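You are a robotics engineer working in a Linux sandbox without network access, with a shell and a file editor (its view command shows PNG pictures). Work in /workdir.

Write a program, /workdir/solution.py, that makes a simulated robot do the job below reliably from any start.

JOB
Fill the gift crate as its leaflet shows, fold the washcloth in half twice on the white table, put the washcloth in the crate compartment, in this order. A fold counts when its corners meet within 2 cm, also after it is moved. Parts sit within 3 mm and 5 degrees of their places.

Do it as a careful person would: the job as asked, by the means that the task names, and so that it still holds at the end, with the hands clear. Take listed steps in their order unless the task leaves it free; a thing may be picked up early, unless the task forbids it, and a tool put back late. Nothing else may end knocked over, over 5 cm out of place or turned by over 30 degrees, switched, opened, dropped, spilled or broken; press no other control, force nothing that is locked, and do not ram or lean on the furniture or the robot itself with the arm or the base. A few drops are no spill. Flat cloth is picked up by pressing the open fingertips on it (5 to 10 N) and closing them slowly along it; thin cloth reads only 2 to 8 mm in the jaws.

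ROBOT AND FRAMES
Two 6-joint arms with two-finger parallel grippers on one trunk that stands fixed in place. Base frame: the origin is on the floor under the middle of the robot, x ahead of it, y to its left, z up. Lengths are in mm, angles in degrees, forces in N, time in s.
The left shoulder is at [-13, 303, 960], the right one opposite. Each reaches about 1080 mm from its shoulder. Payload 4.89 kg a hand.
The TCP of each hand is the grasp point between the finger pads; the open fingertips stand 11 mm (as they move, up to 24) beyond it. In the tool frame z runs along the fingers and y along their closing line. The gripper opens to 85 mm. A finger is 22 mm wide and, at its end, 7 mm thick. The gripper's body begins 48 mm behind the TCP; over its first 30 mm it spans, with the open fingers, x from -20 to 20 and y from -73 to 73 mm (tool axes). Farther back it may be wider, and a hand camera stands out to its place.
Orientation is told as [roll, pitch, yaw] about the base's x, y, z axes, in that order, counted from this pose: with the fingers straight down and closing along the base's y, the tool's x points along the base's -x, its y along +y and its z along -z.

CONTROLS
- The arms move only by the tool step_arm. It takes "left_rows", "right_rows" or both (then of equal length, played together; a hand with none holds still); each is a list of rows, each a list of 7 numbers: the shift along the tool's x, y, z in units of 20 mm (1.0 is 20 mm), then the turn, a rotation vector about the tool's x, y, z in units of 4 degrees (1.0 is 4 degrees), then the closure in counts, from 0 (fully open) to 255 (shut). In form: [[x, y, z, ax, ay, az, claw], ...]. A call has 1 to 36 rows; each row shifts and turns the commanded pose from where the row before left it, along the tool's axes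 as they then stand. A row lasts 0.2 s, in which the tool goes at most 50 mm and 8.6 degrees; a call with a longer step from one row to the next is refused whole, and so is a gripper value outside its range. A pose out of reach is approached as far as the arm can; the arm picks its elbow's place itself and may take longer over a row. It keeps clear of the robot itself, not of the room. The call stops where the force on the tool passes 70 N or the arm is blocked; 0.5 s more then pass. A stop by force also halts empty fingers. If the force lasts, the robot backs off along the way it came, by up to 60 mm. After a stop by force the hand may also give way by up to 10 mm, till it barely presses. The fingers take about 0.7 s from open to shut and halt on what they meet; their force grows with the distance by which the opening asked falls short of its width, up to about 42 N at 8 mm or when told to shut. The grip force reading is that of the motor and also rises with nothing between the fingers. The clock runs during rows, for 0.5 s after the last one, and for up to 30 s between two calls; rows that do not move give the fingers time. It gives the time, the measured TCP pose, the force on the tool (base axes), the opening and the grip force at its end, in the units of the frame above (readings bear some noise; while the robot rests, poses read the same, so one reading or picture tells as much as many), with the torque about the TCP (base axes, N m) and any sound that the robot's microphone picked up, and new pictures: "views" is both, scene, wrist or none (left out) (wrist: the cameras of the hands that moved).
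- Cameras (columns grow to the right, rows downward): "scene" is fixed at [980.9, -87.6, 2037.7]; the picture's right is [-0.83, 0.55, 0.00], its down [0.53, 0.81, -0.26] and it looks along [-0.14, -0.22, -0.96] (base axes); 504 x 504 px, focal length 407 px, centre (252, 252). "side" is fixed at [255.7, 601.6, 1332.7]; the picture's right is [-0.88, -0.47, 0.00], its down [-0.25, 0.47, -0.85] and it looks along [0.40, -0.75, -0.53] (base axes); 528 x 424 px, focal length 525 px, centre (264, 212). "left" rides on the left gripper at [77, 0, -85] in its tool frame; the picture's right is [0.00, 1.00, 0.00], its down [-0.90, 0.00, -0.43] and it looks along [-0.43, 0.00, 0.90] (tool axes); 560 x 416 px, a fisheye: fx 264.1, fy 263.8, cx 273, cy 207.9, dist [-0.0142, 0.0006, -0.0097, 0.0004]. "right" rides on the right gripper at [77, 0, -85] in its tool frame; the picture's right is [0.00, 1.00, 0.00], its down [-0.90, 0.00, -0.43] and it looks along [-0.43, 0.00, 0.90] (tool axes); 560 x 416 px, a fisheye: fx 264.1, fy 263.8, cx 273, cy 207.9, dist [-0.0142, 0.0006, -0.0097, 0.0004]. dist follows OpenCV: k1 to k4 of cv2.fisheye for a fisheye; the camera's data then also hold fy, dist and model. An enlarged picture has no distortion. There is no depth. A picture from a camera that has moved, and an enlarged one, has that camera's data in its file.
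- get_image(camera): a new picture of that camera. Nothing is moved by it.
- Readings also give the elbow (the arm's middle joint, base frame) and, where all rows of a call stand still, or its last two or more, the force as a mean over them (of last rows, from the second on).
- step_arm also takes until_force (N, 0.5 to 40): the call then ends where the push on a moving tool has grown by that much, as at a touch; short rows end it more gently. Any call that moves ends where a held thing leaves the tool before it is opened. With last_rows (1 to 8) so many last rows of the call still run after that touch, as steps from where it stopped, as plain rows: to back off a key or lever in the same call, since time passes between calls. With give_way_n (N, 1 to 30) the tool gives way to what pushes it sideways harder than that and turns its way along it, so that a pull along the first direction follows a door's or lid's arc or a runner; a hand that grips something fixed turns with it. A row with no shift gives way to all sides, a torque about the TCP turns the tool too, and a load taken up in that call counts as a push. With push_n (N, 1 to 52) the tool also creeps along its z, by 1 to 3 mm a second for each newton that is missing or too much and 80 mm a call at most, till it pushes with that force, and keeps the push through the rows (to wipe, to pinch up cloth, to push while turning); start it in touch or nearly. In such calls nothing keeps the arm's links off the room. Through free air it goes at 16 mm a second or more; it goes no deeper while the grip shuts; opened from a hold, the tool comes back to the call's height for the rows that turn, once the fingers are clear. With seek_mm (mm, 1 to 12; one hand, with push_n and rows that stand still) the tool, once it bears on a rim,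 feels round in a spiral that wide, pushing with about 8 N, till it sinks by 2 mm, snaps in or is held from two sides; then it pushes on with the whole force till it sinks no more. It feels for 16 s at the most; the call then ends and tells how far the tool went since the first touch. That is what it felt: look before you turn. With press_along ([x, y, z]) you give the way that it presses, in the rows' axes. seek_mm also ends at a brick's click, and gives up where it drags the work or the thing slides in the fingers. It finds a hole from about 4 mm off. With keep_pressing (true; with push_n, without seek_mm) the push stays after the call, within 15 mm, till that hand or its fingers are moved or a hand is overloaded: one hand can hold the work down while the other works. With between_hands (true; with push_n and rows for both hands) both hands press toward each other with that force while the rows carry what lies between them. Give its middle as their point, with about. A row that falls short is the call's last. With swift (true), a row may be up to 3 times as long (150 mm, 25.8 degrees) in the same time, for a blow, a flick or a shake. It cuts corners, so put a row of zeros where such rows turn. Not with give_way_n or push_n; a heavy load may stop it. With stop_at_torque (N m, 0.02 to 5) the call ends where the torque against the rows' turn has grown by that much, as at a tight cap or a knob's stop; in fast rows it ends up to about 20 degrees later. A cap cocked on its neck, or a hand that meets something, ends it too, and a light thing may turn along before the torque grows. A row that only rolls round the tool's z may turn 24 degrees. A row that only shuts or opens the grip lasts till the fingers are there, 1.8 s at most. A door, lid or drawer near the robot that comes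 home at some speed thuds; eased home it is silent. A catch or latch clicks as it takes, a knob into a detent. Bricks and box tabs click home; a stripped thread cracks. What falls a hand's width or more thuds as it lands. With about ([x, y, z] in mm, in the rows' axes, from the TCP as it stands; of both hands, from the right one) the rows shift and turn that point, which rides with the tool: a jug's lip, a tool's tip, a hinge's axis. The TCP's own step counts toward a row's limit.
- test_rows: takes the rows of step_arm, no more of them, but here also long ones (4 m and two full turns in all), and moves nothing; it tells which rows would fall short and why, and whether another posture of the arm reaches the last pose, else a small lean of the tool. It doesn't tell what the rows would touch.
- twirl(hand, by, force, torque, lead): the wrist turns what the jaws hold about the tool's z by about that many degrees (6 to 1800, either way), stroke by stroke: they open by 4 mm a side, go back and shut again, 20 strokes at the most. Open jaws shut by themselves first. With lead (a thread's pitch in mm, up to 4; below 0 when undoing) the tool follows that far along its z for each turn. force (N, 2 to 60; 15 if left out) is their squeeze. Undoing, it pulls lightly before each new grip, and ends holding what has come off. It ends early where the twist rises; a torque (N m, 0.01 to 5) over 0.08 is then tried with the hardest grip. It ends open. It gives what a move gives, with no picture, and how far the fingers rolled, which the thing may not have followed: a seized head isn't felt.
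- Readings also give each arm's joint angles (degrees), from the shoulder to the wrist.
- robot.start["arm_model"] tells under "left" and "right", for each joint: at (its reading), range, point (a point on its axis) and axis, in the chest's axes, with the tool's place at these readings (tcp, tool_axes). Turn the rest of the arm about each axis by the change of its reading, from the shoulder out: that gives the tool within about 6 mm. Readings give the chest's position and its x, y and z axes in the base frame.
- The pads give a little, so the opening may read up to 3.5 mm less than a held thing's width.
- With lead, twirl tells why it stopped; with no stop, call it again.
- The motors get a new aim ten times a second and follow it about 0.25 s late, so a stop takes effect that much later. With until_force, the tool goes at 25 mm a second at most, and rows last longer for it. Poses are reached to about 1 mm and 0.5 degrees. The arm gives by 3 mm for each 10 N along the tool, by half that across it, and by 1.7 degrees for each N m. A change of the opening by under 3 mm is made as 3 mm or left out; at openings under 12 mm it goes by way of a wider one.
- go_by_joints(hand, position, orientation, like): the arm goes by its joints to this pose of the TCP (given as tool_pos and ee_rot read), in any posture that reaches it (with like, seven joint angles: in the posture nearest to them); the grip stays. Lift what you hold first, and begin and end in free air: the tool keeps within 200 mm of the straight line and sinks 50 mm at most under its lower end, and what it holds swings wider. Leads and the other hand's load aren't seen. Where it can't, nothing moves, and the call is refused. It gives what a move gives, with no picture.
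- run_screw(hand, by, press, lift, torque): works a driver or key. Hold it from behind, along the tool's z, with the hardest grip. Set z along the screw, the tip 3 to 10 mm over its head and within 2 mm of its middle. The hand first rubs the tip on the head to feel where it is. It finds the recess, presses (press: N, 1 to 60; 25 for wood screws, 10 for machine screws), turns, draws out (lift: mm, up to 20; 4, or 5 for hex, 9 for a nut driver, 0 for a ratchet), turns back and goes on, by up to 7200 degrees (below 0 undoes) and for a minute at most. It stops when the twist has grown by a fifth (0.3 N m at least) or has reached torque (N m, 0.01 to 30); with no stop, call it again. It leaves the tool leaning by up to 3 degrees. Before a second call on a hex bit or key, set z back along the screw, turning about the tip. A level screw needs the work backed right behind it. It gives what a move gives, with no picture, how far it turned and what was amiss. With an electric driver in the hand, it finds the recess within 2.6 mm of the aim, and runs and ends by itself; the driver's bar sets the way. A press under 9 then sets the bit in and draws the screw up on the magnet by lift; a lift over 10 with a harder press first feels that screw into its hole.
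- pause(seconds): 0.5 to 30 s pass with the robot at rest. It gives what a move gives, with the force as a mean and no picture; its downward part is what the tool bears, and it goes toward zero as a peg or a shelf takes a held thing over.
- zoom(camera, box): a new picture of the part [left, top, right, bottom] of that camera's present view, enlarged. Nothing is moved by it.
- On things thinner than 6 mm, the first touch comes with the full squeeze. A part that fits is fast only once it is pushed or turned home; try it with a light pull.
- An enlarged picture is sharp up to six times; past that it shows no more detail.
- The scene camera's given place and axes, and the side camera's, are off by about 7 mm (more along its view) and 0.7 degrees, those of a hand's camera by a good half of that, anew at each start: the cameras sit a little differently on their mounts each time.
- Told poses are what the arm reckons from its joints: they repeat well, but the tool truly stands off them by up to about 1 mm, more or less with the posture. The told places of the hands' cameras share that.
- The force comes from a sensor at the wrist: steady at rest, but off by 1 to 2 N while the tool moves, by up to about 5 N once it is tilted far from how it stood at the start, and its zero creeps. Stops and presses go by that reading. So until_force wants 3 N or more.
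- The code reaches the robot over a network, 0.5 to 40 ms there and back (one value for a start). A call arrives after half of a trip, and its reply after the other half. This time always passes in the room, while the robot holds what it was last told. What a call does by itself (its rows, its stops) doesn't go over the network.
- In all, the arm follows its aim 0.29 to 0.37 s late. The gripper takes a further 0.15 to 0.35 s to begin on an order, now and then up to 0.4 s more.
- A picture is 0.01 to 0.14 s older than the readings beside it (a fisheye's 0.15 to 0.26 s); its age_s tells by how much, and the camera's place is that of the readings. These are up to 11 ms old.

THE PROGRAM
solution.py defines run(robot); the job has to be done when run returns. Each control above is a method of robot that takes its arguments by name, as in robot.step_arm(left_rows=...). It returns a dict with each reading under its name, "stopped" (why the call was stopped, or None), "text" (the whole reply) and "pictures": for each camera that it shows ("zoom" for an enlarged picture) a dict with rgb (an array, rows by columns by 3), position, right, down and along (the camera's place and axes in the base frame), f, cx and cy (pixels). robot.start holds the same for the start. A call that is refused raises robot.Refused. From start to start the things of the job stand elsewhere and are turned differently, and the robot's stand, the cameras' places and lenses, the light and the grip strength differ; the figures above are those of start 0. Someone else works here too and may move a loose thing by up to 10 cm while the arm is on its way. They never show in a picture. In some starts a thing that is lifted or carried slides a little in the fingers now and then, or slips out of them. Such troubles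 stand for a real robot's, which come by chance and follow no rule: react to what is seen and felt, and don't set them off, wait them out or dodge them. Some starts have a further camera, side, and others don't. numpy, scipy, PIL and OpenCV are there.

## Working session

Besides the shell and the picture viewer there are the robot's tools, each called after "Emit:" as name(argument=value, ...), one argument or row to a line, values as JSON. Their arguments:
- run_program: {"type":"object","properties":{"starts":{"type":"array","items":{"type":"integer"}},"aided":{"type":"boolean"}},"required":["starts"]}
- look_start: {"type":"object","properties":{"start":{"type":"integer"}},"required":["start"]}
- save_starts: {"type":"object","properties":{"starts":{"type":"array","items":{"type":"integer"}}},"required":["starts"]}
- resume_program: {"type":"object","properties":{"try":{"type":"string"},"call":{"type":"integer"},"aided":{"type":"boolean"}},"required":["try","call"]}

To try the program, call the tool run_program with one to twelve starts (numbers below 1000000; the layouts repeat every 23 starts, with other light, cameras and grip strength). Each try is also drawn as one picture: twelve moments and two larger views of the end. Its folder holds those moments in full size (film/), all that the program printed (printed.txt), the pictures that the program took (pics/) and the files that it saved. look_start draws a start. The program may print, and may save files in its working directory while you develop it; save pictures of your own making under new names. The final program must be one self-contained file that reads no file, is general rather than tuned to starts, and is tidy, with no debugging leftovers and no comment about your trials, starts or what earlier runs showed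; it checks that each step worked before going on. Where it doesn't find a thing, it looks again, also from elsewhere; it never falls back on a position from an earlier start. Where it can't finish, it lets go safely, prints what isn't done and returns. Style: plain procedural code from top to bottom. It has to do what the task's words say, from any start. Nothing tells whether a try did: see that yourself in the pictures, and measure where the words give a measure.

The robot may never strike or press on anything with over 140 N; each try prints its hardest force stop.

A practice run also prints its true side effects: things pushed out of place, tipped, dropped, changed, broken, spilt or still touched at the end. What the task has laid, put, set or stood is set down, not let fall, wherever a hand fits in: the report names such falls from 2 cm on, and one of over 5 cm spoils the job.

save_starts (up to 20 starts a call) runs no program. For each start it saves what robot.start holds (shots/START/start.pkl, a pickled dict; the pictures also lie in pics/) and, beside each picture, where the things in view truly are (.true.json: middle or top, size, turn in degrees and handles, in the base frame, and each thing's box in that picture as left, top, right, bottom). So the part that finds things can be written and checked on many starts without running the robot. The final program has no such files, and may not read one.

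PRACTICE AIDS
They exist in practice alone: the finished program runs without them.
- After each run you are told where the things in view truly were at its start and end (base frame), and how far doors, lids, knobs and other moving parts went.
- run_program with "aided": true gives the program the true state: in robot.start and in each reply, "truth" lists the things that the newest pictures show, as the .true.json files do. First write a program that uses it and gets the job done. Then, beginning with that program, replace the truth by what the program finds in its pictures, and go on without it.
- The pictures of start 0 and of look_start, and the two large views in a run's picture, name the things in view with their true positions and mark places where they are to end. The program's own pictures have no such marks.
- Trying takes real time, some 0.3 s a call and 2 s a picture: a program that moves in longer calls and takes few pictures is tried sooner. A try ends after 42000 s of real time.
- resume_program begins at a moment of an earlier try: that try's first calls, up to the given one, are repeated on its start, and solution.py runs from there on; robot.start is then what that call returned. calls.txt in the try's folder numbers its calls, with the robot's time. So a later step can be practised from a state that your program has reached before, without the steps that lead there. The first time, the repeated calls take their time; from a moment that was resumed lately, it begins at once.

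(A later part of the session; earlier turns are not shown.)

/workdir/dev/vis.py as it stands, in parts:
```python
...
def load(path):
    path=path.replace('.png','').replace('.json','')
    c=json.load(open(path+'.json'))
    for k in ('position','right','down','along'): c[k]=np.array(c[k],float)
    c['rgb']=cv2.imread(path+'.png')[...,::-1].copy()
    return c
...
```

```bash
cd /workdir/dev; cat p/d_see.py p/e_fit.py
```

```text
# ---------------------------------------------------------------- pictures

def view_of(picture, name):
    """A picture with its camera's told pose, its colours and edges, and the state of the hand that took it."""
    view = dict(picture, name=name, told=placed(picture['position']))
    view['told'][:3, :3] = np.transpose([picture['right'], picture['down'], picture['along']])
    if name in HANDS:
        view.update(tool=measured(name), width=now[name + '_grip_width'])
    rgb = cv2.GaussianBlur(picture['rgb'].astype(np.float32), (0, 0), 0.6) + 4
    if name not in white:
        pixels = rgb[::3, ::3][rgb[::3, ::3].max(2) < 250]
        white[name] = np.median(pixels[pixels.min(1) > np.percentile(pixels.min(1), 75)], axis=0)
    rgb /= white[name]
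    red, blue = np.log(rgb[..., 0] / rgb[..., 1]), np.log(rgb[..., 2] / rgb[..., 1])
    view.update(hue=np.degrees(np.arctan2(blue, red)), strength=np.hypot(red, blue) * (rgb.max(2) > 0.16))
    view['red'] = cv2.GaussianBlur(red, (0, 0), 1)
    if name not in wood and coloured(view, 'crate').mean() > 0.02:
        wood[name] = np.median(red[coloured(view, 'crate') > 0])
    root = np.sqrt(rgb)
    view['tones'] = np.dstack([root.mean(2), 2 * (root[..., 0] - root[..., 1]), 2 * (root[..., 2] - root[..., 1])])
    return view


def look(robot, name):
    if name in HANDS:
        robot.pause(seconds=0.5)
    now.update(robot.get_image(camera=name))
    return view_of(now['pictures'][name], name)


def coloured(view, name):
    low, high, least = COLOUR[name]
    mask = ((view['hue'] - low) % 360 < high - low) & (view['strength'] > least)
    if name == 'dish':
        mask &= view['red'] > 1.15 * wood.get(view['name'], 0)
    return mask.astype(np.float32)


def eye(view):
    return view['told'] @ mount.get(view['name'], np.eye(4))


def project(view, points):
    x, y, z = np.moveaxis(carried(np.linalg.inv(eye(view)), points), -1, 0)
    if 'dist' in view:
        radius = np.hypot(x, y) + 1e-9
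        angle = np.minimum(np.arctan2(radius, z), 1.4)
        scale = angle * np.polyval([*view['dist'][::-1], 1], angle ** 2) / radius
    else:
        scale = 1 / np.maximum(z, 1)
    return np.stack([view['cx'] + view['f'] * x * scale, view['cy'] + view.get('fy', view['f']) * y * scale], -1)


def sample(image, pixels):
    flat = pixels.reshape(-1, pixels.shape[-2], 2).astype(np.float32)
    values = cv2.remap(image, flat[..., 0], flat[..., 1], cv2.INTER_LINEAR)
    return values.reshape(pixels.shape[:-1] + image.shape[2:])


def in_sight(view, points):
    """Which points lie inside the picture and not behind the camera's own gripper."""
    pixels = project(view, points)
    height, width = view['rgb'].shape[:2]
    seen = (np.abs(pixels - [width / 2, height / 2]) < [width / 2 - 5, height / 2 - 5]).all(-1)
    if 'dist' in view:
        seen &= np.linalg.norm(pixels - [view['cx'], view['cy']], axis=-1) < view['f']
    if 'tool' in view:
        to_tool = np.linalg.inv(view['tool'])
        origin = carried(to_tool, eye(view)[:3, 3])
        rays = carried(to_tool, points) - origin
        for plane in (12, 0, -12):
            share = (plane - origin[0]) / np.minimum(rays[..., 0], -1e-6)
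            y, z = origin[1] + share * rays[..., 1], origin[2] + share * rays[..., 2]
            finger = (np.abs(y) > view['width'] / 2 - 1) & (z < tip_length(view['width']) + 2)
            finger &= np.abs(y) < view['width'] / 2 + 14 + 0.9 * (tip_length(view['width']) - z)
            seen &= ~((share < 1.02) & (finger | (z < -36)))
    return seen


# ---------------------------------------------------------------- shapes, as edge points with a direction each

def line(a, b, pitch):
    a, b = np.array(a, float), np.array(b, float)
    count = max(2, int(np.linalg.norm(b - a) / pitch))
    points = a + (b - a) * ((np.arange(count) + 0.5) / count)[:, None]
    return np.hstack([points, np.tile(unit(b - a), (count, 1))])


def oblong(x0, x1, y0, y1, z, pitch):
    corners = [(x0, y0, z), (x1, y0, z), (x1, y1, z), (x0, y1, z)]
    return np.vstack([line(corners[i - 1], corners[i], pitch) for i in range(4)])


def ring(x, y, z, radius, pitch):
    count = int(2 * np.pi * radius / pitch)
    angle = 2 * np.pi * np.arange(count) / count
    cos, sin = np.cos(angle), np.sin(angle)
    return np.column_stack([x + radius * cos, y + radius * sin, z + 0 * cos, -sin, cos, 0 * cos])


def box_edges(x, y, height, origin, outline_only):
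    """The edges of a box that can be seen from the origin."""
    centre, half = np.array([0, 0, height / 2]), np.array([x, y, height]) / 2
    edges = []
    for i, j, k in ((0, 1, 2), (1, 2, 0), (2, 0, 1)):
        for a in (-1, 1):
            for b in (-1, 1):
                faces = int(a * (origin - centre)[i] > half[i]) + int(b * (origin - centre)[j] > half[j])
                if faces == 1 or faces == 2 and not outline_only:
                    middle = centre + a * half * np.eye(3)[i] + b * half * np.eye(3)[j]
                    edges.append(line(middle - (half[k] - 2) * np.eye(3)[k], middle + (half[k] - 2) * np.eye(3)[k], 3))
    return np.vstack(edges)


def drum_edges(drums, origin):
    """The edges of stacked cylinders (bottom, top, radius) that can be seen from the origin."""
    edges = []
    distance = np.hypot(*origin[:2])
    for drum in drums:
        bottom, top, radius = drum
        low, high = ring(0, 0, bottom, radius, 2.5), ring(0, 0, top, radius, 2.5)
        near = low[:, :2] @ origin[:2] > radius ** 2
        if drum is drums[-1]:
            shown = near | (origin[2] > top)
        else:
            shown = ~near & (origin[2] > top)
            for z in drums[-1][:2]:
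                ray = high[:, :2] + (origin[:2] - high[:, :2]) * (z - top) / max(origin[2] - top, 1)
                shown &= np.hypot(*ray.T) > drums[-1][2] + 1
        edges += [low[near | (bottom == 0 > origin[2])], high[shown]]
        if distance > radius * 1.2:
            for side in (-1, 1):
                foot = radius * toward(heading(origin) + side * np.degrees(np.arccos(radius / distance)))
                edges.append(line(foot + UP * bottom, foot + UP * top, 2.5 * np.linalg.norm(origin) / distance))
    return np.vstack(edges)


def edges_of(name, origin):
    """A thing's edges in its own axes, as far as they can be seen from the origin."""
    if name in DRUMS:
        return drum_edges(DRUMS[name], origin)
    if name == 'soap':
        return box_edges(70.6, 43.6, 24.2, origin, True)
    if name == 'dish':
        return np.vstack([box_edges(90, 56, 20, origin, False), oblong(-37, 37, -23.5, 23.5, 20, 3)])
    pockets = [ring(*SEAT[part][:2], 20, SIZE[part][0] / 2 + 1, 5) for part in DRUMS]
    return np.vstack([oblong(-100, 100, -180, 180, 34, 9), oblong(-94, 94, -174, 174, 34, 9), oblong(-69, -11, -120, -28, 20, 5),
                      line((-90, -20, 26), (90, -20, 26), 9), line((-90, -15, 26), (90, -15, 26), 9), *pockets])


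def skin_of(name, origin):
    """Points on a thing that show its colour to the origin."""
    if name in ('jar', 'vial'):
        points = np.vstack([ring(0, 0, z, SIZE[name][0] / 2, 5) for z in (3, 8, 36, 41)])[:, :3]
        points = points[unit(origin - points) @ UP < 0.985]
        points = points[np.einsum('ij,ij->i', unit(points * [1, 1, 0]), unit(origin - points)) > 0.17]
        shoulder = ring(0, 0, 46, 12, 3)[:, :3]
        return points if name == 'jar' else np.vstack([points, shoulder[shoulder[:, :2] @ origin[:2] > 0]])
    x, y, height = (200, 360, 20) if name == 'crate' else SIZE[name]
    share = 0.33 if name == 'tablet' else 0.42
    return np.array([(a * x * share, b * y * share, height) for a in np.linspace(-1, 1, 5) for b in np.linspace(-1, 1, 5)])


def finger_edges(width):
    """The outline of both open fingertips as the hand's camera sees it, in tool axes."""
    edges = []
    for side in (-1, 1):
        inner, outer, tip = side * width / 2, side * (width / 2 + 6), tip_length(width)
        edges += [line((11, inner + side, tip), (11, outer, tip), 0.8), line((10, inner, tip), (-10, inner, tip), 1.5),
                  line((-11, inner, tip - 2), (-11, inner, tip - 30), 2)]
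    return np.vstack(edges)

# ---------------------------------------------------------------- fitting shapes to pictures

def normals_of(view, edges):
    pixels = project(view, edges[..., :3])
    along = unit(project(view, edges[..., :3] + 0.5 * edges[..., 3:]) - pixels)
    return pixels, along[..., ::-1] * [1, -1]


def nearest_edges(view, edges, reach):
    """Looks across each edge point for the picture's own edge: its normal, where it lies on that, and its weight."""
    pixels, normals = normals_of(view, edges)
    offsets = np.arange(-reach - 1, reach + 1.01, 0.5)
    across = pixels[:, None] + offsets[:, None] * normals[:, None]
    profile = sum(sample(view['tones'], across + side * normals[:, None, ::-1] * [1, -1]) for side in (-1, 0, 1)) / 3
    slope = np.linalg.norm(profile[:, 2:] - profile[:, :-2], axis=2)
    peaks = (slope[:, 1:-1] >= slope[:, :-2]) & (slope[:, 1:-1] >= slope[:, 2:])
    best = np.argmax(peaks * slope[:, 1:-1] * np.exp(-(offsets[2:-2] / reach) ** 2), axis=1) + 1
    rows = np.arange(len(best))
    before, top, after = slope[rows, best - 1], slope[rows, best], slope[rows, best + 1]
    offset = offsets[1:-1][best] + 0.25 * (after - before) / np.maximum(2 * top - before - after, 1e-6)
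    weight = np.clip((top - 0.006) / 0.025, 0, 1) * peaks.any(1)
    return normals, np.einsum('ij,ij->i', normals, pixels) + np.clip(offset, -reach, reach), weight


def moved_edges(pose, edges):
    return np.hstack([carried(pose, edges[:, :3]), edges[:, 3:] @ pose[:3, :3].T])


def adjust(sights, spread, reaches):
    """Finds the unknowns for which sights(unknowns), a list of (view, edges), lie on the pictures' edges.

    Gives the unknowns and the share of the edge points that found their edge.
    """
    unknowns = np.zeros(len(spread))
    for reach in reaches:
        found = [nearest_edges(view, edges, reach) for view, edges in sights(unknowns)]
        weight = np.concatenate([each[2] for each in found])

        def misses(values):
            return np.concatenate([np.einsum('ij,ij->i', normals, project(view, edges[:, :3])) - offsets
                                   for (view, edges), (normals, offsets, _) in zip(sights(values), found)])

        miss = misses(unknowns)
        slopes = np.transpose([(misses(unknowns + 0.01 * axis) - miss) / 0.01 for axis in np.eye(len(spread))])
        step = np.zeros(len(spread))
        for _ in range(6):
            trust = weight / (1 + ((miss + slopes @ step) / (reach / 4)) ** 2) ** 2
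            prior = np.diag(1 / np.square(spread))
            step = -np.linalg.solve(slopes.T * trust @ slopes + prior, slopes.T * trust @ miss + prior @ unknowns)
        unknowns = unknowns + step
    return unknowns, np.mean((np.abs(miss + slopes @ step) < 1) & (weight > 0.3))


def shifted(pose, plane, change):
    """The pose after a shift in the plane's x and y and a turn about its z."""
    return plane @ placed([change[0], change[1], 0], (0, 0, change[2])) @ np.linalg.inv(plane) @ pose


def solids(apart_from):
    """The crate's pieces and the parts as boxes: the pose of the middle, the half size, and the corners' radius."""
    boxes = [(world['crate'] @ placed([(x0 + x1) / 2, (y0 + y1) / 2, top / 2]), np.array([x1 - x0, y1 - y0, top]) / 2, 0)
             for x0, x1, y0, y1, top in (CRATE if 'crate' in world else ())]
    for name, size in SIZE.items():
        if name in world and name != apart_from:
            boxes.append((world[name] @ placed(UP * size[2] / 2), np.array(size) / 2, size[0] / 2 * (name in DRUMS)))
    return boxes


def visible(view, name, pose):
    """Those edge and skin points of a thing at that pose which nothing hides from the view."""
    origin = eye(view)[:3, 3]
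    local = carried(np.linalg.inv(pose), origin)
    edges, skin = edges_of(name, local), skin_of(name, local)
    points = carried(pose, np.vstack([edges[:, :3], skin]))
    seen = in_sight(view, points)
    for middle, half, rounding in solids(name)[len(CRATE) * (name == 'crate'):]:
        start = carried(np.linalg.inv(middle), origin)
        rays = carried(np.linalg.inv(middle), points) - start + 1e-9
        bounds = np.sort([(side * (half - 0.5 - 0.1 * rounding * (1 - UP)) - start) / rays for side in (-1, 1)], axis=0)
        seen &= bounds[0].max(1) > np.minimum(bounds[1].min(1), 1)
    return edges[seen[:len(edges)]], skin[seen[len(edges):]]


def colour_at(view, name, pixels):
    return sample(coloured(view, name), pixels).mean(-1) if pixels.shape[-2] > 3 else np.full(pixels.shape[:-2], 0.4)


def refine(view, name, pose, plane, spread):
    edges, skin = visible(view, name, pose)
    if len(edges) < 20:
        return pose, 0.0
    change, share = adjust(lambda values: [(view, moved_edges(shifted(pose, plane, values), edges))], spread, (3, 2, 2))
    pose = shifted(pose, plane, change)
    return pose, share * min(1.0, 3 * colour_at(view, name, project(view, carried(pose, skin))))


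def fit(view, name, pose, span, turns=(0,), plane=None):
    """Seeks a thing within span (one, or one per axis) of a pose, in a plane that is level if none is given.

    Gives its pose and how well it fits, from 0 to 1.
    """
    span = np.broadcast_to(span, 2)
    plane = placed(pose[:3, 3]) if plane is None else plane
    if 'tensor' not in view:
        across, down = (cv2.Sobel(view['tones'], cv2.CV_32F, *order, scale=0.25) for order in ((1, 0), (0, 1)))
        view['tensor'] = cv2.GaussianBlur(np.dstack([(a * b).sum(2) for a, b in ((across, across), (across, down), (down, down))]), (0, 0), 0.8)
    pitch = max(span.max() / 24, 1.6 * np.linalg.norm(pose[:3, 3] - eye(view)[:3, 3]) / view['f'])
    shifts = np.stack(np.meshgrid(*[pitch * np.arange(-count, count + 1) for count in span // pitch]), -1).reshape(-1, 2)

    def tracks(points):
        slopes = [(project(view, points + 5 * axis) - project(view, points - 5 * axis)) / 10 for axis in plane[:3, :2].T]
        return project(view, points) + shifts[:, :1, None] * slopes[0] + shifts[:, 1:, None] * slopes[1]

    trials = []
    for turn in turns:
        turned = shifted(pose, plane, (0, 0, turn))
        edges, skin = visible(view, name, turned)
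        if len(edges) >= 20:
            edges = moved_edges(turned, edges)[::1 + len(edges) // 160]
            x, y = normals_of(view, edges)[1].T
            slope = (sample(view['tensor'], tracks(edges[:, :3])) * np.column_stack([x * x, 2 * x * y, y * y])).sum(2)
            score = np.tanh(np.sqrt(np.abs(slope)) / 0.05).mean(1) + 0.5 * colour_at(view, name, tracks(carried(turned, skin)))
            trials.append(np.column_stack([score, shifts, np.full(len(score), turn)]))
    trials = np.vstack(trials or [np.zeros((1, 4))])
    spread = (*np.clip(span, 0.01, 3), 2 if len(turns) > 1 else 0.01)
    fits = [refine(view, name, pose, plane, spread)]
    while len(trials) and len(fits) < 4:
        best = trials[trials[:, 0].argmax(), 1:]
        fits.append(refine(view, name, shifted(pose, plane, best), plane, spread))
        trials = trials[np.linalg.norm(trials[:, 1:3] - best[:2], axis=1) > 2.5 * pitch]
    return max(fits, key=lambda each: each[1])


def plan_view(view, name, middle, half, height, pitch):
    """A level grid round a middle, and how much of the thing's colour the picture shows at each of its points."""
    x, y = np.meshgrid(np.arange(-half[0], half[0], pitch), np.arange(-half[1], half[1], pitch))
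    grid = np.stack([middle[0] + x, middle[1] + y, TABLE + height + 0 * x], -1)
    return grid, sample(coloured(view, name), project(view, grid)) * in_sight(view, grid).astype(np.float32)


def densest(grid, share, radius):
    """The middle and long axis of the patch of that radius with the most colour, and how full it is."""
    density = cv2.GaussianBlur(share, (0, 0), 0.5 * radius / (grid[0, 1, 0] - grid[0, 0, 0]))
    middle = grid.reshape(-1, 3)[density.argmax(), :2]
    if density.max() < 0.03:
        return middle, 0.0, 0.0
    for _ in range(4):
        points = grid[(share > 0.3) & (np.linalg.norm(grid[..., :2] - middle, axis=2) < 1.15 * radius), :2]
        if len(points) < 3:
            return middle, 0.0, 0.0
        middle = points.mean(0)
    return middle, heading(np.linalg.eigh(np.cov(points.T))[1][:, 1]), density.max()


def note_crate(pose):
    world['crate'] = pose
    world.update({name: pose @ seat for name, seat in seated.items()})


def spot_crate(view):
    """Seeks a patch of the crate's colour and size anywhere on the table. If it is the crate, its pose is kept."""
    grid, share = plan_view(view, 'crate', (850, -250), (360, 600), 25, 5)
    cells = 5 * np.moveaxis(np.mgrid[-48:49, -48:49][::-1], 0, -1)
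    patches = []
    for angle in range(-90, 90, 5):
        beyond = np.maximum(np.abs(cells @ toward(angle)[:2]) - 102, np.abs(cells @ toward(angle + 90)[:2]) - 182)
        score = cv2.filter2D(share, -1, np.float32(beyond < 25) * np.where(beyond < 0, 1, -1.0), borderType=cv2.BORDER_CONSTANT)
        patches.append((score.max(), angle, *grid.reshape(-1, 3)[score.argmax(), :2]))
    _, angle, x, y = max(patches)
    trials = [fit(view, 'crate', placed([x, y, TABLE], (0, 0, angle + turn)), 20, np.arange(-4.5, 5, 1.5)) for turn in (0, 180)]
    pose, quality = max(trials, key=lambda trial: trial[1])
    LOG('crate', view['name'], pose[:2, 3], heading(pose[:, 0]), [t[1] for t in trials])
    if quality > 0.55:
        note_crate(pose)
    return quality > 0.55


def spot(view, name):
    """Seeks a part on the table or in the crate. If it is seen, its pose is kept."""
    length, width, height = SIZE[name]
    zone = world['crate'][:3, 3] + [-60, 110, 0]
    middle, angle, full = densest(*plan_view(view, name, zone, (200, 450), min(height, 40) / 2, 3), length * 0.6)
    if full == 0:
        return False
    turns = (0,) if name in DRUMS else np.arange(-15, 16, 3)
    pose, quality = fit(view, name, placed([*middle, TABLE], (0, 0, angle)), 26 if name in DRUMS else 12, turns)
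    LOG('spot', name, view['name'], pose[:3, 3], round(heading(pose[:, 0]), 1), 'full %.2f q %.2f' % (full, quality))
    if quality > 0.4:
        world[name] = pose
    return quality > 0.4


def spot_table(view):
    """Notes the table's front edge: the step from the darker floor to the white top."""
    grid = np.stack(np.meshgrid(np.arange(450.0, 850), np.arange(-200.0, 200, 10) + world['crate'][1, 3], TABLE), -1)[:, :, 0]
    light, seen = sample(view['tones'], project(view, grid))[..., 0], in_sight(view, grid)
    steps = (light[:, 6:] - light[:, :-6]) * (seen[:, 6:] & seen[:, :-6])
    table['front'] = grid[0, steps.sum(0).argmax() + 3, 0]
    LOG('front', table['front'] - world['crate'][0, 3])


def calibrate(hand, views, doubt=1.0):
    """Finds how the hand's camera sits on its mount, from its open fingers and, if it is in the views, the crate."""
    crate = world['crate']
    shapes = [visible(view, 'crate', crate)[0] for view in views[1:]]

    def sights(values):
        edges = [moved_edges(views[0]['tool'], finger_edges(views[0]['width']))]
        edges += [moved_edges(shifted(crate, crate, values[6:]), shape) for shape in shapes]
        undo = np.linalg.inv(placed(values[:3], values[3:6]))
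        return [(view, moved_edges(eye(view) @ undo @ np.linalg.inv(eye(view)), each)) for view, each in zip(views, edges)]

    values, share = adjust(sights, (4, 4, 4, 0.4, 0.4, 0.4, 5 * doubt, 5 * doubt, 2 * doubt), (4, 3, 3, 2, 2, 2) if shapes else (20, 14, 8, 4, 2, 2))
    mount[hand] = mount.get(hand, np.eye(4)) @ placed(values[:3], values[3:6])
    world['crate'] = shifted(crate, crate, values[6:])
    return share
```

```bash
cd /workdir/dev; cat p/f_plan.py p/g_parts.py p/dbg.py p/dbg2.py off.py ed.py sh.sh x2.py; ls /workdir/runs | tail -30
```

```text
# ---------------------------------------------------------------- planning

def clearance(points, apart_from=None):
    """The least distance from the points to the table, the crate, the leaflet behind it and the parts."""
    offset = points - world['crate'][:3, 3]
    gaps = [offset[:, 2].min(), (125 + 0.5 * offset[:, 2] - offset[:, 0]).min()]
    for middle, half, rounding in solids(apart_from):
        beyond = np.abs(carried(np.linalg.inv(middle), points)) - half + rounding * (1 - UP)
        flat = np.linalg.norm(np.maximum(beyond[:, :2], 0), axis=1) + np.minimum(beyond[:, :2].max(1), 0) - rounding
        gaps.append(np.where((flat > 0) & (beyond[:, 2] > 0), np.hypot(flat, beyond[:, 2]), np.maximum(flat, beyond[:, 2])).min())
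    return min(gaps)


def body_points(name):
    return np.array([(a, b, c) for a in (-0.5, 0, 0.5) for b in (-0.5, 0, 0.5) for c in (0, 1)]) * SIZE[name]


def grip_width(name, spin):
    return SIZE[name][1 if spin % 180 == 0 else 0]


def grasp(name, spin, tilt):
    """The tool's frame in the part's axes: turned by spin about the part's upright, and tilted about the closing line."""
    lean = np.radians(abs(tilt))
    beyond = np.clip((GRIP_AT[name] - 9.5 - 11 * np.sin(lean)) / np.cos(lean), 2, 13)
    matrix = frame(tip_pose(UP * GRIP_AT[name], spin, 0, tilt, grip_width(name, spin)))
    return matrix @ placed(UP * beyond)


def room_for(name, tool, width):
    """How well the right hand fits at a place: its clearance, or below zero where it cannot go."""
    pose = pose_of(tool)
    if abs(pose[4]) > 4 or abs(pose[5]) > 50 or not reachable('right', pose) or not reachable('right', pose + 60 * RISE):
        return -1.0
    return min(clearance(carried(tool, hand_points(width)), name), 9) - 0.004 * abs(pose[3])


def best_grasp(name, goal):
    """The best way to take a part and set it at the goal: tool frame at the part, the part's goal, and the grip's width."""
    best = (-np.inf, None)
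    families = [range(0, 360, 15)] if name in DRUMS else [(0, 180), (90, 270)] if name == 'soap' else [(0, 180)]
    for spins in families:
        width = grip_width(name, spins[0])
        for tilt in (0, 15, -15, 30, -30, 45, -45):
            take, spin = max((room_for(name, world[name] @ grasp(name, spin, tilt), min(width + 16, 85)), spin) for spin in spins)
            leave, other = max((room_for(name, goal @ grasp(name, spin, tilt), width + 7), spin) for spin in spins)
            score = take + leave - 0.1 * abs(tilt) - 0.1 * width
            if take > 2.5 and leave > 1 and score > best[0]:
                best = (score, (world[name] @ grasp(name, spin, tilt), other - spin, width), (spin, tilt, take, leave))
    LOG('grasp', name, best[0], best[2:] )
    return best[1]


def seat_of(name):
    if name == 'soap':
        return world['crate'] @ seated['dish'] @ placed(UP * 14)
    return world['crate'] @ placed(SEAT[name], (0, 0, 90))


def free_spot(name):
    """A place in front of the crate with the most room round it."""
    spots = [placed(world['crate'][:3, 3] + [-170, y, 0], (0, 0, 90)) for y in range(-60, 260, 20)]
    return max(spots, key=lambda spot: clearance(carried(spot, ring(0, 0, 0, 45, 10)[:, :3]) + 19 * UP, name) + clearance(carried(spot, [[0, 0, 60]]), name))


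def travel_rise(name, held, start, end):
    """The lowest level over the table at which a held part clears everything between two of its poses."""
    points = np.vstack([carried(held, body_points(name)), hand_points(SIZE[name][1])])
    for level in range(30, 100, 6):
        lifted = [pose + RISE * (TABLE + level - carried(frame(pose) @ held, body_points(name))[:, 2].min()) for pose in (start, end)]
        way = [off_wall('right', lifted[0] + share * (lifted[1] - lifted[0])) for share in np.linspace(0, 1, 16)]
        if min(clearance(carried(frame(pose), points), name) for pose in way) > 10:
            break
    return lifted


# ---------------------------------------------------------------- looking round

def go_over(robot, hand, pose, level=880, **options):
    """Takes an empty hand to a pose by way of a level that clears everything on the table."""
    way = [here(hand), np.array(pose, float)]
    way[1:1] = [end + RISE * (level - end[2]) for end in way if end[2] < level - 3]
    return move(robot, *[{hand: leg} for leg in way[1:]], step=45, **options)


def viewpoint(hand, target, yaw, distance, least_tilt=0):
    """A pose within reach from which the hand's camera has the target in the free part of its picture."""
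    for tilt in range(least_tilt, 50, 5):
        pose = np.array([0, 0, 0, yaw, 0, tilt], float)
        pose[:3] = target - carried(frame(pose), np.array([77, 0, -85]) + distance * np.array([-0.26, 0, 0.966]))
        if arm_layout(hand, pose)[0] < STRETCH - 10:
            break
    return pose


def look_at(robot, hand, target, yaw, distance, least_tilt=0):
    go_over(robot, hand, viewpoint(hand, target, yaw, distance, least_tilt), level=865, width=85)
    return look(robot, hand)


def find_crate(robot):
    if spot_crate(look(robot, 'scene')):
        return
    for target in ((880, -350), (880, -200), (800, -450)):
        if spot_crate(look_at(robot, 'right', np.array([*target, TABLE]), 0, 430, 5)):
            return
    raise RuntimeError('the crate is not to be seen')


def track_crate(view):
    """Updates the crate's pose from a close picture."""
    pose, quality = fit(view, 'crate', world['crate'], 12, np.arange(-4, 5, 2))
    LOG('track crate', pose[:2, 3], round(heading(pose[:, 0]), 2), 'q %.2f' % quality, TRC(pose))
    if quality > 0.45:
        note_crate(pose)
    return quality > 0.45


def find_part(robot, name):
    for offset, yaw in (((-120, -60), 0), ((-60, -200), -50), ((-120, 230), 0), ((-40, -60), 60), ((-100, 120), -60)):
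        if spot(look_at(robot, 'right', world['crate'][:3, 3] + [*offset, 0], yaw, 300, 10), name):
            return
    raise RuntimeError('the %s is not to be seen' % name)


def survey(robot):
    """Finds the crate, calibrates the right hand's camera on it, and notes where the parts stand."""
    for _ in range(3):
        find_crate(robot)
        views = [look_at(robot, 'right', world['crate'][:3, 3] + [-50, 0, 0], 0, 380, 5)]
        mount.pop('right', None)
        calibrate('right', views)
        if not spot_crate(views[0]):
            continue
        views += [look_at(robot, 'right', world['crate'][:3, 3] + [-35, -60, 20], yaw, 260) for yaw in (80, -80)]
        quality = calibrate('right', views[:1] + views)
        LOG('calibrated', quality, mount['right'][:3, 3], Rotation.from_matrix(mount['right'][:3, :3]).as_rotvec(degrees=True).round(2).tolist(), world['crate'][:2, 3], heading(world['crate'][:, 0]))
        if quality > 0.65:
            spot_table(views[0])
            for name in SIZE:
                if not any(spot(view, name) for view in views):
                    find_part(robot, name)
            return
    raise RuntimeError('the crate cannot be measured')


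# ---------------------------------------------------------------- filling the crate

def drag_clear(robot, name):
    """Draws a part that the fingers do not fit round into the open, with the shut fingertips on its top."""
    top = carried(world[name], UP * (SIZE[name][2] - 6 * (name == 'dish')))
    start, outline = world[name], carried(world[name], body_points(name)) * (1 - UP) + UP * (TABLE + 19)

    def merit(way):
        world[name] = placed(way) @ start
        front, right = (outline + way - world['crate'][:3, 3])[:, :2].min(0)
        room = min(min(clearance(outline + share * way, name) for share in (0.25, 0.5, 0.75, 1)), front + 240, right + WALL - 15)
        return min(room, 15) + 30 * (room > 0 and best_grasp(name, free_spot(name)) is not None) - 0.05 * (way[0] + np.linalg.norm(way))

    way = max((length * toward(angle) for length in (40, 80, 120) for angle in range(0, 360, 30)), key=merit)
    world[name] = start
    poses = [tip_pose(top + 3 * UP, yaw, 0, tilt) for tilt in (0, 15, 30) for yaw in range(-90, 91, 15)]
    pose = max(poses, key=lambda pose: room_for(name, frame(pose), 0) - 0.05 * pose[5])
    LOG('DRAG', name, way, pose)
    go_over(robot, 'right', pose + 12 * RISE, width=0)
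    move(robot, {'right': pose - 10 * RISE}, step=2, until_force=3)
    move(robot, {'right': here('right') + [*way, 0, 0, 0]}, step=5, push_n=6, press_along=downward('right'))
    move(robot, {'right': here('right') + 60 * RISE}, step=20)
    del world[name]


def approach(robot, name):
    """Brings the open hand over a part and looks again, till the part is where the hand expects it.

    Gives the grasp, and the free spot to go by if no one grasp serves at both ends.
    """
    for _ in range(8):
        if name not in world:
            find_part(robot, name)
        plan, stopover = best_grasp(name, seat_of(name)), None
        if plan is None:
            stopover = free_spot(name)
            plan = best_grasp(name, stopover)
        if plan is None and np.all(np.abs(carried(np.linalg.inv(world['crate']), world[name][:3, 3]))[:2] < (100, 180)):
            break
        if plan is None:
            drag_clear(robot, name)
            continue
        tool, spin, width = plan
        go_over(robot, 'right', pose_of(tool) + RISE * (SIZE[name][2] - GRIP_AT[name] + 40), width=min(width + 16, 85))
        view, expected = look(robot, 'right'), world.pop(name)
        pose, quality = fit(view, name, expected, 14, (0,) if name in DRUMS else np.arange(-9, 10, 3))
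        LOG('close', name, pose[:3, 3], round(heading(pose[:, 0]), 1), 'q %.2f' % quality, TR(name, pose))
        if quality > 0.45:
            world[name] = pose
            tool = pose @ np.linalg.inv(expected) @ tool
            if room_for(name, tool, min(width + 16, 85)) > 1.5:
                return tool, spin, width, stopover
        else:
            spot(view, name)
    raise RuntimeError('the %s cannot be reached' % name)


def take(robot, name, tool, width):
    """Grips the part. Tells whether the grip reads right."""
    pose = pose_of(tool)
    move(robot, {'right': np.array([*pose[:2], here('right')[2], *pose[3:]])})
    if not move(robot, {'right': pose}, step=5, until_force=6):
        return False
    move(robot, {'right': pose})
    grip(robot, ['right'], width - 9)
    return holds(width)


def holds(width):
    return -5 < now['right_grip_width'] - width < 3


def lower(robot, pose):
    """Lowers the right hand till what it holds bears on something. Gives how far over the pose that is."""
    if move(robot, {'right': pose + 18 * RISE}, step=5, until_force=5):
        move(robot, {'right': pose + 15 * RISE})
        move(robot, {'right': pose - 2 * RISE}, step=1.5, until_force=3)
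    LOG('lowered, above %.1f' % (here('right')[2] - pose[2]))
    return here('right')[2] - pose[2]


def feel_in(robot, pose, idle):
    """Slides a part that bears on the rim in a widening spiral under a light push, till it sinks."""
    rim = here('right')[2]
    for turns in np.arange(0, 4, 0.5):
        level = here('right')[2]
        legs = [{'right': np.array([*(pose[:3] + (0.8 + each) * toward(360 * each))[:2], level, *pose[3:]])} for each in turns + np.arange(0.1, 0.55, 0.1)]
        move(robot, *legs, step=0.7, push_n=max(1, 5 + idle), press_along=downward('right'))
        if here('right')[2] < rim - 4 or now['stopped']:
            break
    LOG('FELT', turns, 'above %.1f' % (here('right')[2] - pose[2]))
    return here('right')[2] - pose[2]


def shift_part(robot, name):
    """Takes the part once and sets it down. Tells whether it was taken to its seat."""
    tool, spin, width, stopover = approach(robot, name)
    held = np.linalg.inv(tool) @ world[name]
    turned = placed((0, 0, 0), (0, 0, spin)) @ np.linalg.inv(held)
    holding = take(robot, name, tool, width)
    if holding:
        lifted, over = travel_rise(name, held, here('right'), pose_of((seat_of(name) if stopover is None else stopover) @ turned))
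        holding = move(robot, {'right': lifted}, {'right': over}, step=22) and holds(width)
    del world[name]
    if holding and stopover is None:
        track_crate(look(robot, 'right'))
        pose, idle = pose_of(seat_of(name) @ turned), now['right_force'][2]
        if lower(robot, pose) > 2.5 and holds(width):
            feel_in(robot, pose, idle)
    elif holding:
        lower(robot, pose_of(stopover @ turned))
        world[name] = stopover
    grip(robot, ['right'], min(max(width + 7, jaws['right']), 85))
    move(robot, {'right': here('right') + RISE * max(20, 850 - here('right')[2])}, step=20)
    return holding and stopover is None


def check_seat(robot, name):
    """Looks from two sides whether the part sits down in its seat, and notes it if so."""
    equations, offsets, turns = [], [], []
    for yaw in sorted((-42, 42), key=lambda yaw: abs(yaw - aim['right'][3])):
        view = look_at(robot, 'right', seat_of(name)[:3, 3], yaw, 220, 20)
        track_crate(view)
        pose, quality = fit(view, name, seat_of(name), 9, (0,) if name in DRUMS else np.arange(-6, 7, 3))
        LOG('seat view', name, 'q %.2f' % quality, (np.linalg.inv(seat_of(name)) @ pose)[:2, 3], TR(name, pose))
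        if quality < 0.4:
            return False
        camera = carried(np.linalg.inv(seat_of(name)), eye(view)[:3, 3])
        equations += [[1, 0, -camera[0] / camera[2]], [0, 1, -camera[1] / camera[2]]]
        offsets += list((np.linalg.inv(seat_of(name)) @ pose)[:2, 3])
        turns.append(heading((np.linalg.inv(seat_of(name)) @ pose)[:, 0]))
    x, y, height = np.linalg.lstsq(equations, offsets, rcond=None)[0]
    LOG('SEATED?', name, np.array([x, y, height, np.mean(turns)]), 'true-seat', TR(name, seat_of(name)))
    if np.hypot(x, y) > 3.5 or height > 3 or abs(np.mean(turns)) > 4:
        world[name] = seat_of(name) @ placed((x, y, height), (0, 0, np.mean(turns)))
        return False
    x, y = np.clip([x, y], -1, 1)
    seated[name] = np.linalg.inv(world['crate']) @ seat_of(name) @ placed((x, y, 0), (0, 0, np.mean(turns)))
    world[name] = world['crate'] @ seated[name]
    return True


def put_part(robot, name):
    for _ in range(6):
        if shift_part(robot, name) and check_seat(robot, name):
            return
    raise RuntimeError('the %s does not go into its place' % name)
import os, re, time, pickle
_LOG = open('log.txt', 'w')
np.set_printoptions(suppress=True, precision=1, linewidth=250)
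def LOG(*a): print('%.1f' % now.get('clock', 0), *a, file=_LOG, flush=True)
def START(): return int(re.findall(r'start(\d+)', os.getcwd())[0])
def TRUE(r, name): return next((t for t in r.get('truth', []) if name in t['name']), None)
_TN = {'dish': 'dish', 'soap': 'honey', 'jar': 'jar', 'tablet': 'tablet', 'vial': 'vial', 'crate': 'gift crate'}
def TR(name, pose):
    t = TRUE(now, _TN[name])
    if t is None: return ''
    c = pose[:3, 3] + pose[:3, 2] * SIZE[name][2] / 2
    return 'ERR %s %s tilt %s' % ((c - t['centre']).round(1), '' if name in DRUMS else round(wrapped(heading(pose[:, 0]) - t['yaw'], 180), 1), t.get('tilt'))

def NOISE(): return ' '.join('!!' + l[:110] for l in now.get('text', '').split('\n') if re.search('sound|reach|heard|thud|left the', l))
def INHAND(name):
    t = TRUE(now, _TN[name])
    return '' if t is None else 'TRUE in tool %s tilt %s' % (carried(np.linalg.inv(measured('right')), t['centre']), t.get('tilt'))

def OWN():
    t = TRUE(now, 'washcloth')
    return None if t is None else np.array(t['own_corners'])
def CERR(p):
    o = OWN()
    if o is None: return ''
    i = np.linalg.norm((o - p)[:, :2], axis=1).argmin(); return 'c%d %s' % (i, (p - o[i]).round(1))
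_ORD = [0, 1, 2, 3]
def ORDER(o, tag):
    if tag == 'top of arc':
        low = sorted(np.argsort(o[:, 2])[:2], key=lambda i: o[i, 1]); high = sorted(np.argsort(o[:, 2])[2:], key=lambda i: o[i, 1])
        _ORD[:] = [low[0], high[0], high[1], low[1]]
    return _ORD
def CLOG(tag):
    o = OWN()
    if o is None: return LOG('CLOTH', tag, 'unseen')
    o = o[ORDER(o, tag)]
    D = o[:, None] - o[None]; t = TRUE(now, 'washcloth')
    LOG('CLOTH', tag, (o[0] - [table['front'], world['crate'][1, 3], 740]).astype(int).tolist(), (o[1:] - o[0]).astype(int).tolist(), 'max2d %.0f 3d %.0f' % (np.linalg.norm(D[..., :2], axis=2).max(), np.linalg.norm(D, axis=2).max()), 'open', t['lies_open'], 'top', t['top_z'] - 740)
def TRC(pose):
    t = TRUE(now, 'gift crate')
    return '' if t is None else 'true %s %s' % (t.get('centre', t.get('top')), t.get('yaw'))
_look = look
_n = [0]
def look(robot, name, *a, **k):
    v = _look(robot, name, *a, **k)
    _n[0] += 1
    os.makedirs('v', exist_ok=True)
    raw = {q: v[q] for q in v if q not in ('tones', 'hue', 'strength', 'red', 'tensor', 'rgb')}
    raw['png'] = cv2.imencode('.png', v['rgb'])[1]
    pickle.dump((raw, {q: now[q] for q in now if q != 'pictures'}, dict(world), dict(mount), dict(white)), open('v/%03d.pkl' % _n[0], 'wb'))
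    LOG('look', _n[0], name)
    return v
import sys, pickle, json, glob, os
sys.path.insert(0,'/workdir/dev')
from vis import grid
_src=''.join(open('/workdir/dev/p/'+f).read() for f in sorted(os.listdir('/workdir/dev/p')) if f[1]=='_')
open('/tmp/_all.py','w').write(_src)
exec(compile(_src,'/tmp/_all.py','exec'))
np.set_printoptions(suppress=True, precision=2, linewidth=220)
def LOG(*a): pass
def truths(k):
    T={}
    for f in glob.glob(f'/workdir/shots/{k%23}/pics/*.true.json'):
        for t in json.load(open(f))['things']: T[t['name']]=t
    return T
def views9(k):
    V=pickle.load(open(f'/workdir/runs/009_start{k}/views.pkl','rb')); out={}
    for n,v in V.items():
        h='left' if n.startswith('cloth') else 'right'
        base=V[n.replace('z','')]
        now[h+'_tool_pos']=base[2][:3,3]; now[h+'_ee_rot']=Rotation.from_matrix(base[2][:3,:3]@DOWN).as_euler('xyz',degrees=True); now[h+'_grip_width']=85.3
        out[n]=view_of(v[0],h); out[n]['truth']=base[1]
    return out
def draw(view, pts, col=(255,0,0), s=2, im=None):
    im=cv2.resize(view['rgb'],None,fx=s,fy=s,interpolation=cv2.INTER_CUBIC) if im is None else im
    for u in project(view,pts): cv2.circle(im,(int((u[0]+.5)*s),int((u[1]+.5)*s)),1,col,-1)
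    return im
def TR(*a): return ''
NOISE=INHAND=TRC=CERR=CLOG=TR
_last=[None]
def recall(run, n):
    if _last[0]!=run:
        _last[0]=run; wood.clear()
        for i in (1,2): _recall(run,i)
    return _recall(run,n)
def _recall(run, n):
    raw, nw, w, m, wh = pickle.load(open(f'/workdir/runs/{run}/v/{n:03d}.pkl','rb'))
    for d,s in ((now,nw),(world,w),(mount,m),(white,wh)): d.clear(); d.update(s)
    table['front']=w['crate'][0,3]-245 if 'crate' in w else 0
    raw=dict(raw); raw['rgb']=cv2.imdecode(raw.pop('png'),1)
    v=view_of(raw,raw['name']); return v
TN={'dish':'bamboo soap dish','soap':'honey soap','jar':'bath salts jar','tablet':'pink bath tablet','vial':'bath oil vial'}
def true_pose(t,n): return placed(np.array(t['centre'])-[0,0,SIZE[n][2]//2],(0,0,t['yaw']))
def allviews(pat):
    for f in sorted(glob.glob(f'/workdir/runs/{pat}/v/*.pkl')):
        run,i=f.split('/')[3],int(f[-7:-4]); yield run,i,recall(run,i)
def cloth_true():
    return next((t for t in now.get('truth',[]) if t['name']=='washcloth'),None)
def top_view(v,c,half=170,z=744,s=1.0):
    g=np.arange(-half,half,1/s); X,Y=np.meshgrid(c[0]-g,c[1]-g,indexing='ij')
    im=sample(v['rgb'],project(v,np.stack([X,Y,X*0+z],-1))).copy()
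    return im,(lambda p:(int((c[1]-p[1]+half)*s),int((c[0]-p[0]+half)*s)))
def sheet(ims,cols,out='/tmp/c.png'):
    ims=list(ims)
    while len(ims)%cols: ims.append(ims[0]*0)
    cv2.imwrite(out,np.vstack([np.hstack(ims[i:i+cols]) for i in range(0,len(ims),cols)])[...,::-1])
def mark(im,uv,v,t=None):
    for k in corners_of(v):
        for e,col in (('left',(0,0,255)),('right',(255,255,0))): cv2.line(im,uv(k['point']),uv(k['point']+30*k[e]),col,1)
        cv2.putText(im,'%.1f'%-k['merit'],uv(k['point']-14*(k['left']+k['right'])),0,0.45,(0,0,0))
    for i,p in enumerate(t['own_corners'] if t else []): cv2.circle(im,uv(p),3,(255,0,0),1)
import re
def looks(run,pat,back=0):
    out=[];last=[]
    for l in open(f'/workdir/runs/{run}/log.txt'):
        if ' look ' in l: last.append(int(l.split()[2]))
        if re.search(pat,l): out.append(last[-1-back])
    return out
def sub(f,a,b,c=1):
    s=open(f).read(); assert a in s,(f,a); open(f,'w').write(s.replace(a,b) if c==0 else s.replace(a,b,c))
def redef(f,name,new):
    import re
    s=open(f).read(); m=re.search(r'^def %s\(.*?(?=^def |^# ---|\Z)'%name,s,re.S|re.M); assert m,name
    open(f,'w').write((s[:m.start()]+(new.strip('\n')+'\n\n\n' if new else '')+s[m.end():]).rstrip('\n')+'\n')
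#!/bin/bash
# sh.sh run from-pattern n [exclude]
sed 's/np.float64//g' /workdir/runs/$1/log.txt | awk "/$2/{f=1} f" | grep -vE "${4:-move \[|look|track crate|grip }" | head -${3:-20} | cut -c1-${5:-175}
def run(robot):
    now.update(robot.start); aim.update({h: pose_of(measured(h)) for h in HANDS}); jaws.update(left=85, right=85)
    go_over(robot, 'left', np.array([480, 220, 1080, 0, 0, 0.0]))
    try:
        survey(robot)
        for name in SIZE: put_part(robot, name)
    except RuntimeError as e:
        print('FAILED', e); LOG('FAILED', e)
013_start29
013_start30
013_start31
013_start32
013_start33
013_start34
014_start0
014_start1
014_start10
014_start11
014_start2
014_start3
014_start4
014_start5
014_start6
014_start7
014_start8
014_start9
015_start0
015_start1
015_start10
015_start11
015_start2
015_start3
015_start4
015_start5
015_start6
015_start7
015_start8
015_start9
```

```bash
cd /workdir/runs; for k in 0 1 3 4 5 6 8 9 10 11; do echo "== $k"; grep -E "CLOTH (FOLD1|FOLD2|END)|oblong" 015_start$k/log.txt | sed 's/np.float64//g' | cut -c1-170 | head -4; done; ls 015_start0; nproc; free -g | head -2
```

```text
== 0
166.2 CLOTH FOLD1 [33, 228, 3] [[9, -6, 8], [2, 269, 7], [1, 277, 0]] max2d 283 3d 283 open 0.53 top 23.0
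166.2 oblong [137.7 293.4] 0.94 -0.22408294677734372
187.3 CLOTH FOLD2 [31, 230, 3] [[0, -6, 6], [7, -22, 14], [7, -9, 22]] max2d 23 3d 27 open 0.28 top 36.0
187.3 oblong [148.4 152.5] 0.91 2.363986492156982
== 1
156.7 CLOTH FOLD1 [34, 241, 4] [[-6, -1, 5], [7, 273, 4], [13, 276, -1]] max2d 278 3d 278 open 0.52 top 16.0
156.7 oblong [143.2 287.5] 0.93 -2.707221984863281
177.6 CLOTH FOLD2 [34, 245, 3] [[-7, -1, 5], [0, -13, 15], [4, 3, 22]] max2d 16 3d 23 open 0.28 top 32.0
177.6 oblong [150.9 152. ] 0.88 0.0
== 3
150.7 CLOTH FOLD1 [26, 251, 4] [[4, 1, 6], [43, 270, 7], [39, 275, -1]] max2d 278 3d 278 open 0.52 top 16.0
150.7 oblong [138.  287.8] 0.96 -8.21508026123047
180.0 CLOTH FOLD2 [21, 258, 3] [[2, 0, 6], [6, -12, 12], [5, 2, 21]] max2d 14 3d 22 open 0.27 top 34.0
180.0 oblong [151.3 151.6] 0.89 -10.266769409179688
== 4
135.4 CLOTH FOLD1 [30, 237, 3] [[5, -7, 7], [23, 267, 8], [21, 276, 3]] max2d 283 3d 283 open 0.52 top 21.0
135.4 oblong [140.6 291. ] 0.93 -4.583221435546875
164.7 CLOTH FOLD2 [29, 236, 3] [[-1, -6, 6], [5, -18, 15], [5, -3, 22]] max2d 19 3d 24 open 0.28 top 32.0
164.7 oblong [148.9 154. ] 0.90 -0.00022125244140625003
== 5
131.2 CLOTH FOLD1 [32, 231, 3] [[1, -5, 6], [4, 266, 8], [7, 276, 3]] max2d 281 3d 281 open 0.51 top 17.0
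131.2 oblong [141.6 293.7] 0.91 -1.849578857421875
160.8 CLOTH FOLD2 [32, 231, 3] [[-3, -6, 6], [-2, -8, 15], [1, 4, 22]] max2d 12 3d 22 open 0.28 top 32.0
160.8 oblong [143.1 149.6] 0.92 -0.9376678466796877
== 6
125.8 CLOTH FOLD1 [46, 220, 4] [[2, -1, 14], [-13, 266, 6], [-13, 274, -1]] max2d 275 3d 276 open 0.53 top 18.0
125.8 oblong [137.7 288.2] 0.95 1.61747407913208
155.2 CLOTH FOLD2 [46, 217, 3] [[2, -2, 12], [-3, -9, 20], [-3, 4, 25]] max2d 13 3d 25 open 0.28 top 31.0
155.2 oblong [143.6 151. ] 0.92 3.238643169403076
== 8
124.5 CLOTH FOLD1 [48, 227, 4] [[8, -4, 6], [-16, 269, 6], [-16, 277, -1]] max2d 282 3d 282 open 0.51 top 20.0
124.5 oblong [142.1 288.5] 0.92 2.5511810779571533
145.0 CLOTH FOLD2 [47, 223, 3] [[2, -5, 6], [0, -10, 16], [0, 3, 22]] max2d 13 3d 22 open 0.27 top 32.0
145.0 oblong [144.8 150.4] 0.91 6.006716251373292
== 9
126.6 CLOTH FOLD1 [30, 227, 4] [[5, -6, 8], [-3, 268, 4], [4, 275, -1]] max2d 281 3d 281 open 0.53 top 21.0
126.6 oblong [144.3 292.8] 0.92 1.1105343103408816
155.5 CLOTH FOLD2 [29, 229, 3] [[0, -5, 6], [11, -19, 14], [13, -3, 22]] max2d 22 3d 26 open 0.27 top 36.0
155.5 oblong [151.9 151.6] 0.88 2.8466720581054688
== 10
135.3 CLOTH FOLD1 [33, 235, 3] [[7, -6, 7], [13, 269, 8], [13, 277, 2]] max2d 283 3d 283 open 0.53 top 20.0
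135.3 oblong [140.2 289.3] 0.93 -3.21612548828125
156.5 CLOTH FOLD2 [31, 238, 3] [[0, -7, 6], [1, -17, 16], [3, -4, 23]] max2d 17 3d 24 open 0.28 top 32.0
156.5 oblong [145. 153.] 0.92 0.0
== 11
128.2 CLOTH FOLD1 [29, 227, 5] [[5, -5, 13], [-1, 265, 3], [5, 275, -2]] max2d 280 3d 280 open 0.5 top 25.0
128.2 oblong [142.  288.9] 0.92 3.347822712385096e-05
149.1 CLOTH FOLD2 [29, 227, 4] [[6, -7, 12], [6, -10, 32], [9, 9, 46]] max2d 19 3d 48 open 0.26 top 50.0
149.1 oblong [146.5 156.7] 0.88 4.399207592010499
calls.txt
film
film.png
log.txt
pics
printed.txt
solution.py
v
2
               total        used        free      shared  buff/cache   available
Mem:               3           0           3           0           0           3
```

```bash
cd /workdir; python3 - <<'E'
import json,glob
for f in sorted(glob.glob('shots/0/pics/*.true.json'))[:1]+sorted(glob.glob('shots/0/pics/*scene*.true.json')):
    d=json.load(open(f)); print(f)
    for t in d['things']:
        if t['name'] in('washcloth','gift crate') or 'compart' in t['name']: print(t)
    print({k:v for k,v in d.items() if k!='things'})
E
tail -5 runs/015_start0/calls.txt; cat runs/015_start0/printed.txt | head
```

```text
shots/0/pics/000_left.true.json
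{'name': 'washcloth', 'centre': [859.0, -31.0, 758.0], 'corners': [[956.0, -85.0, 743.0], [871.0, 104.0, 743.0], [727.0, -36.0, 743.0], [870.0, -112.0, 759.0]], 'top_z': 800.0, 'own_corners': [[918.0, 10.0, 743.0], [956.0, -85.0, 743.0], [727.0, -36.0, 743.0], [871.0, 104.0, 743.0]], 'lies_open': 0.36, 'box': [242, 228, 348, 317]}
{'name': 'crate compartment', 'top': [875.0, -388.0, 746.0], 'size': [189.0, 188.0], 'yaw': -90.0}
{'time_s': 0.0}
shots/0/pics/000_scene.true.json
{'name': 'washcloth', 'centre': [859.0, -31.0, 758.0], 'corners': [[956.0, -85.0, 743.0], [871.0, 104.0, 743.0], [727.0, -36.0, 743.0], [870.0, -112.0, 759.0]], 'top_z': 800.0, 'own_corners': [[918.0, 10.0, 743.0], [956.0, -85.0, 743.0], [727.0, -36.0, 743.0], [871.0, 104.0, 743.0]], 'lies_open': 0.36, 'box': [254, 331, 328, 397]}
{'name': 'crate compartment', 'top': [875.0, -388.0, 746.0], 'size': [189.0, 188.0], 'yaw': -90.0}
{'time_s': 0.0}
165 271.8 s step_arm
166 272.8 s step_arm
167 274.1 s step_arm
168 275.1 s pause
169 275.2 s get_image
```

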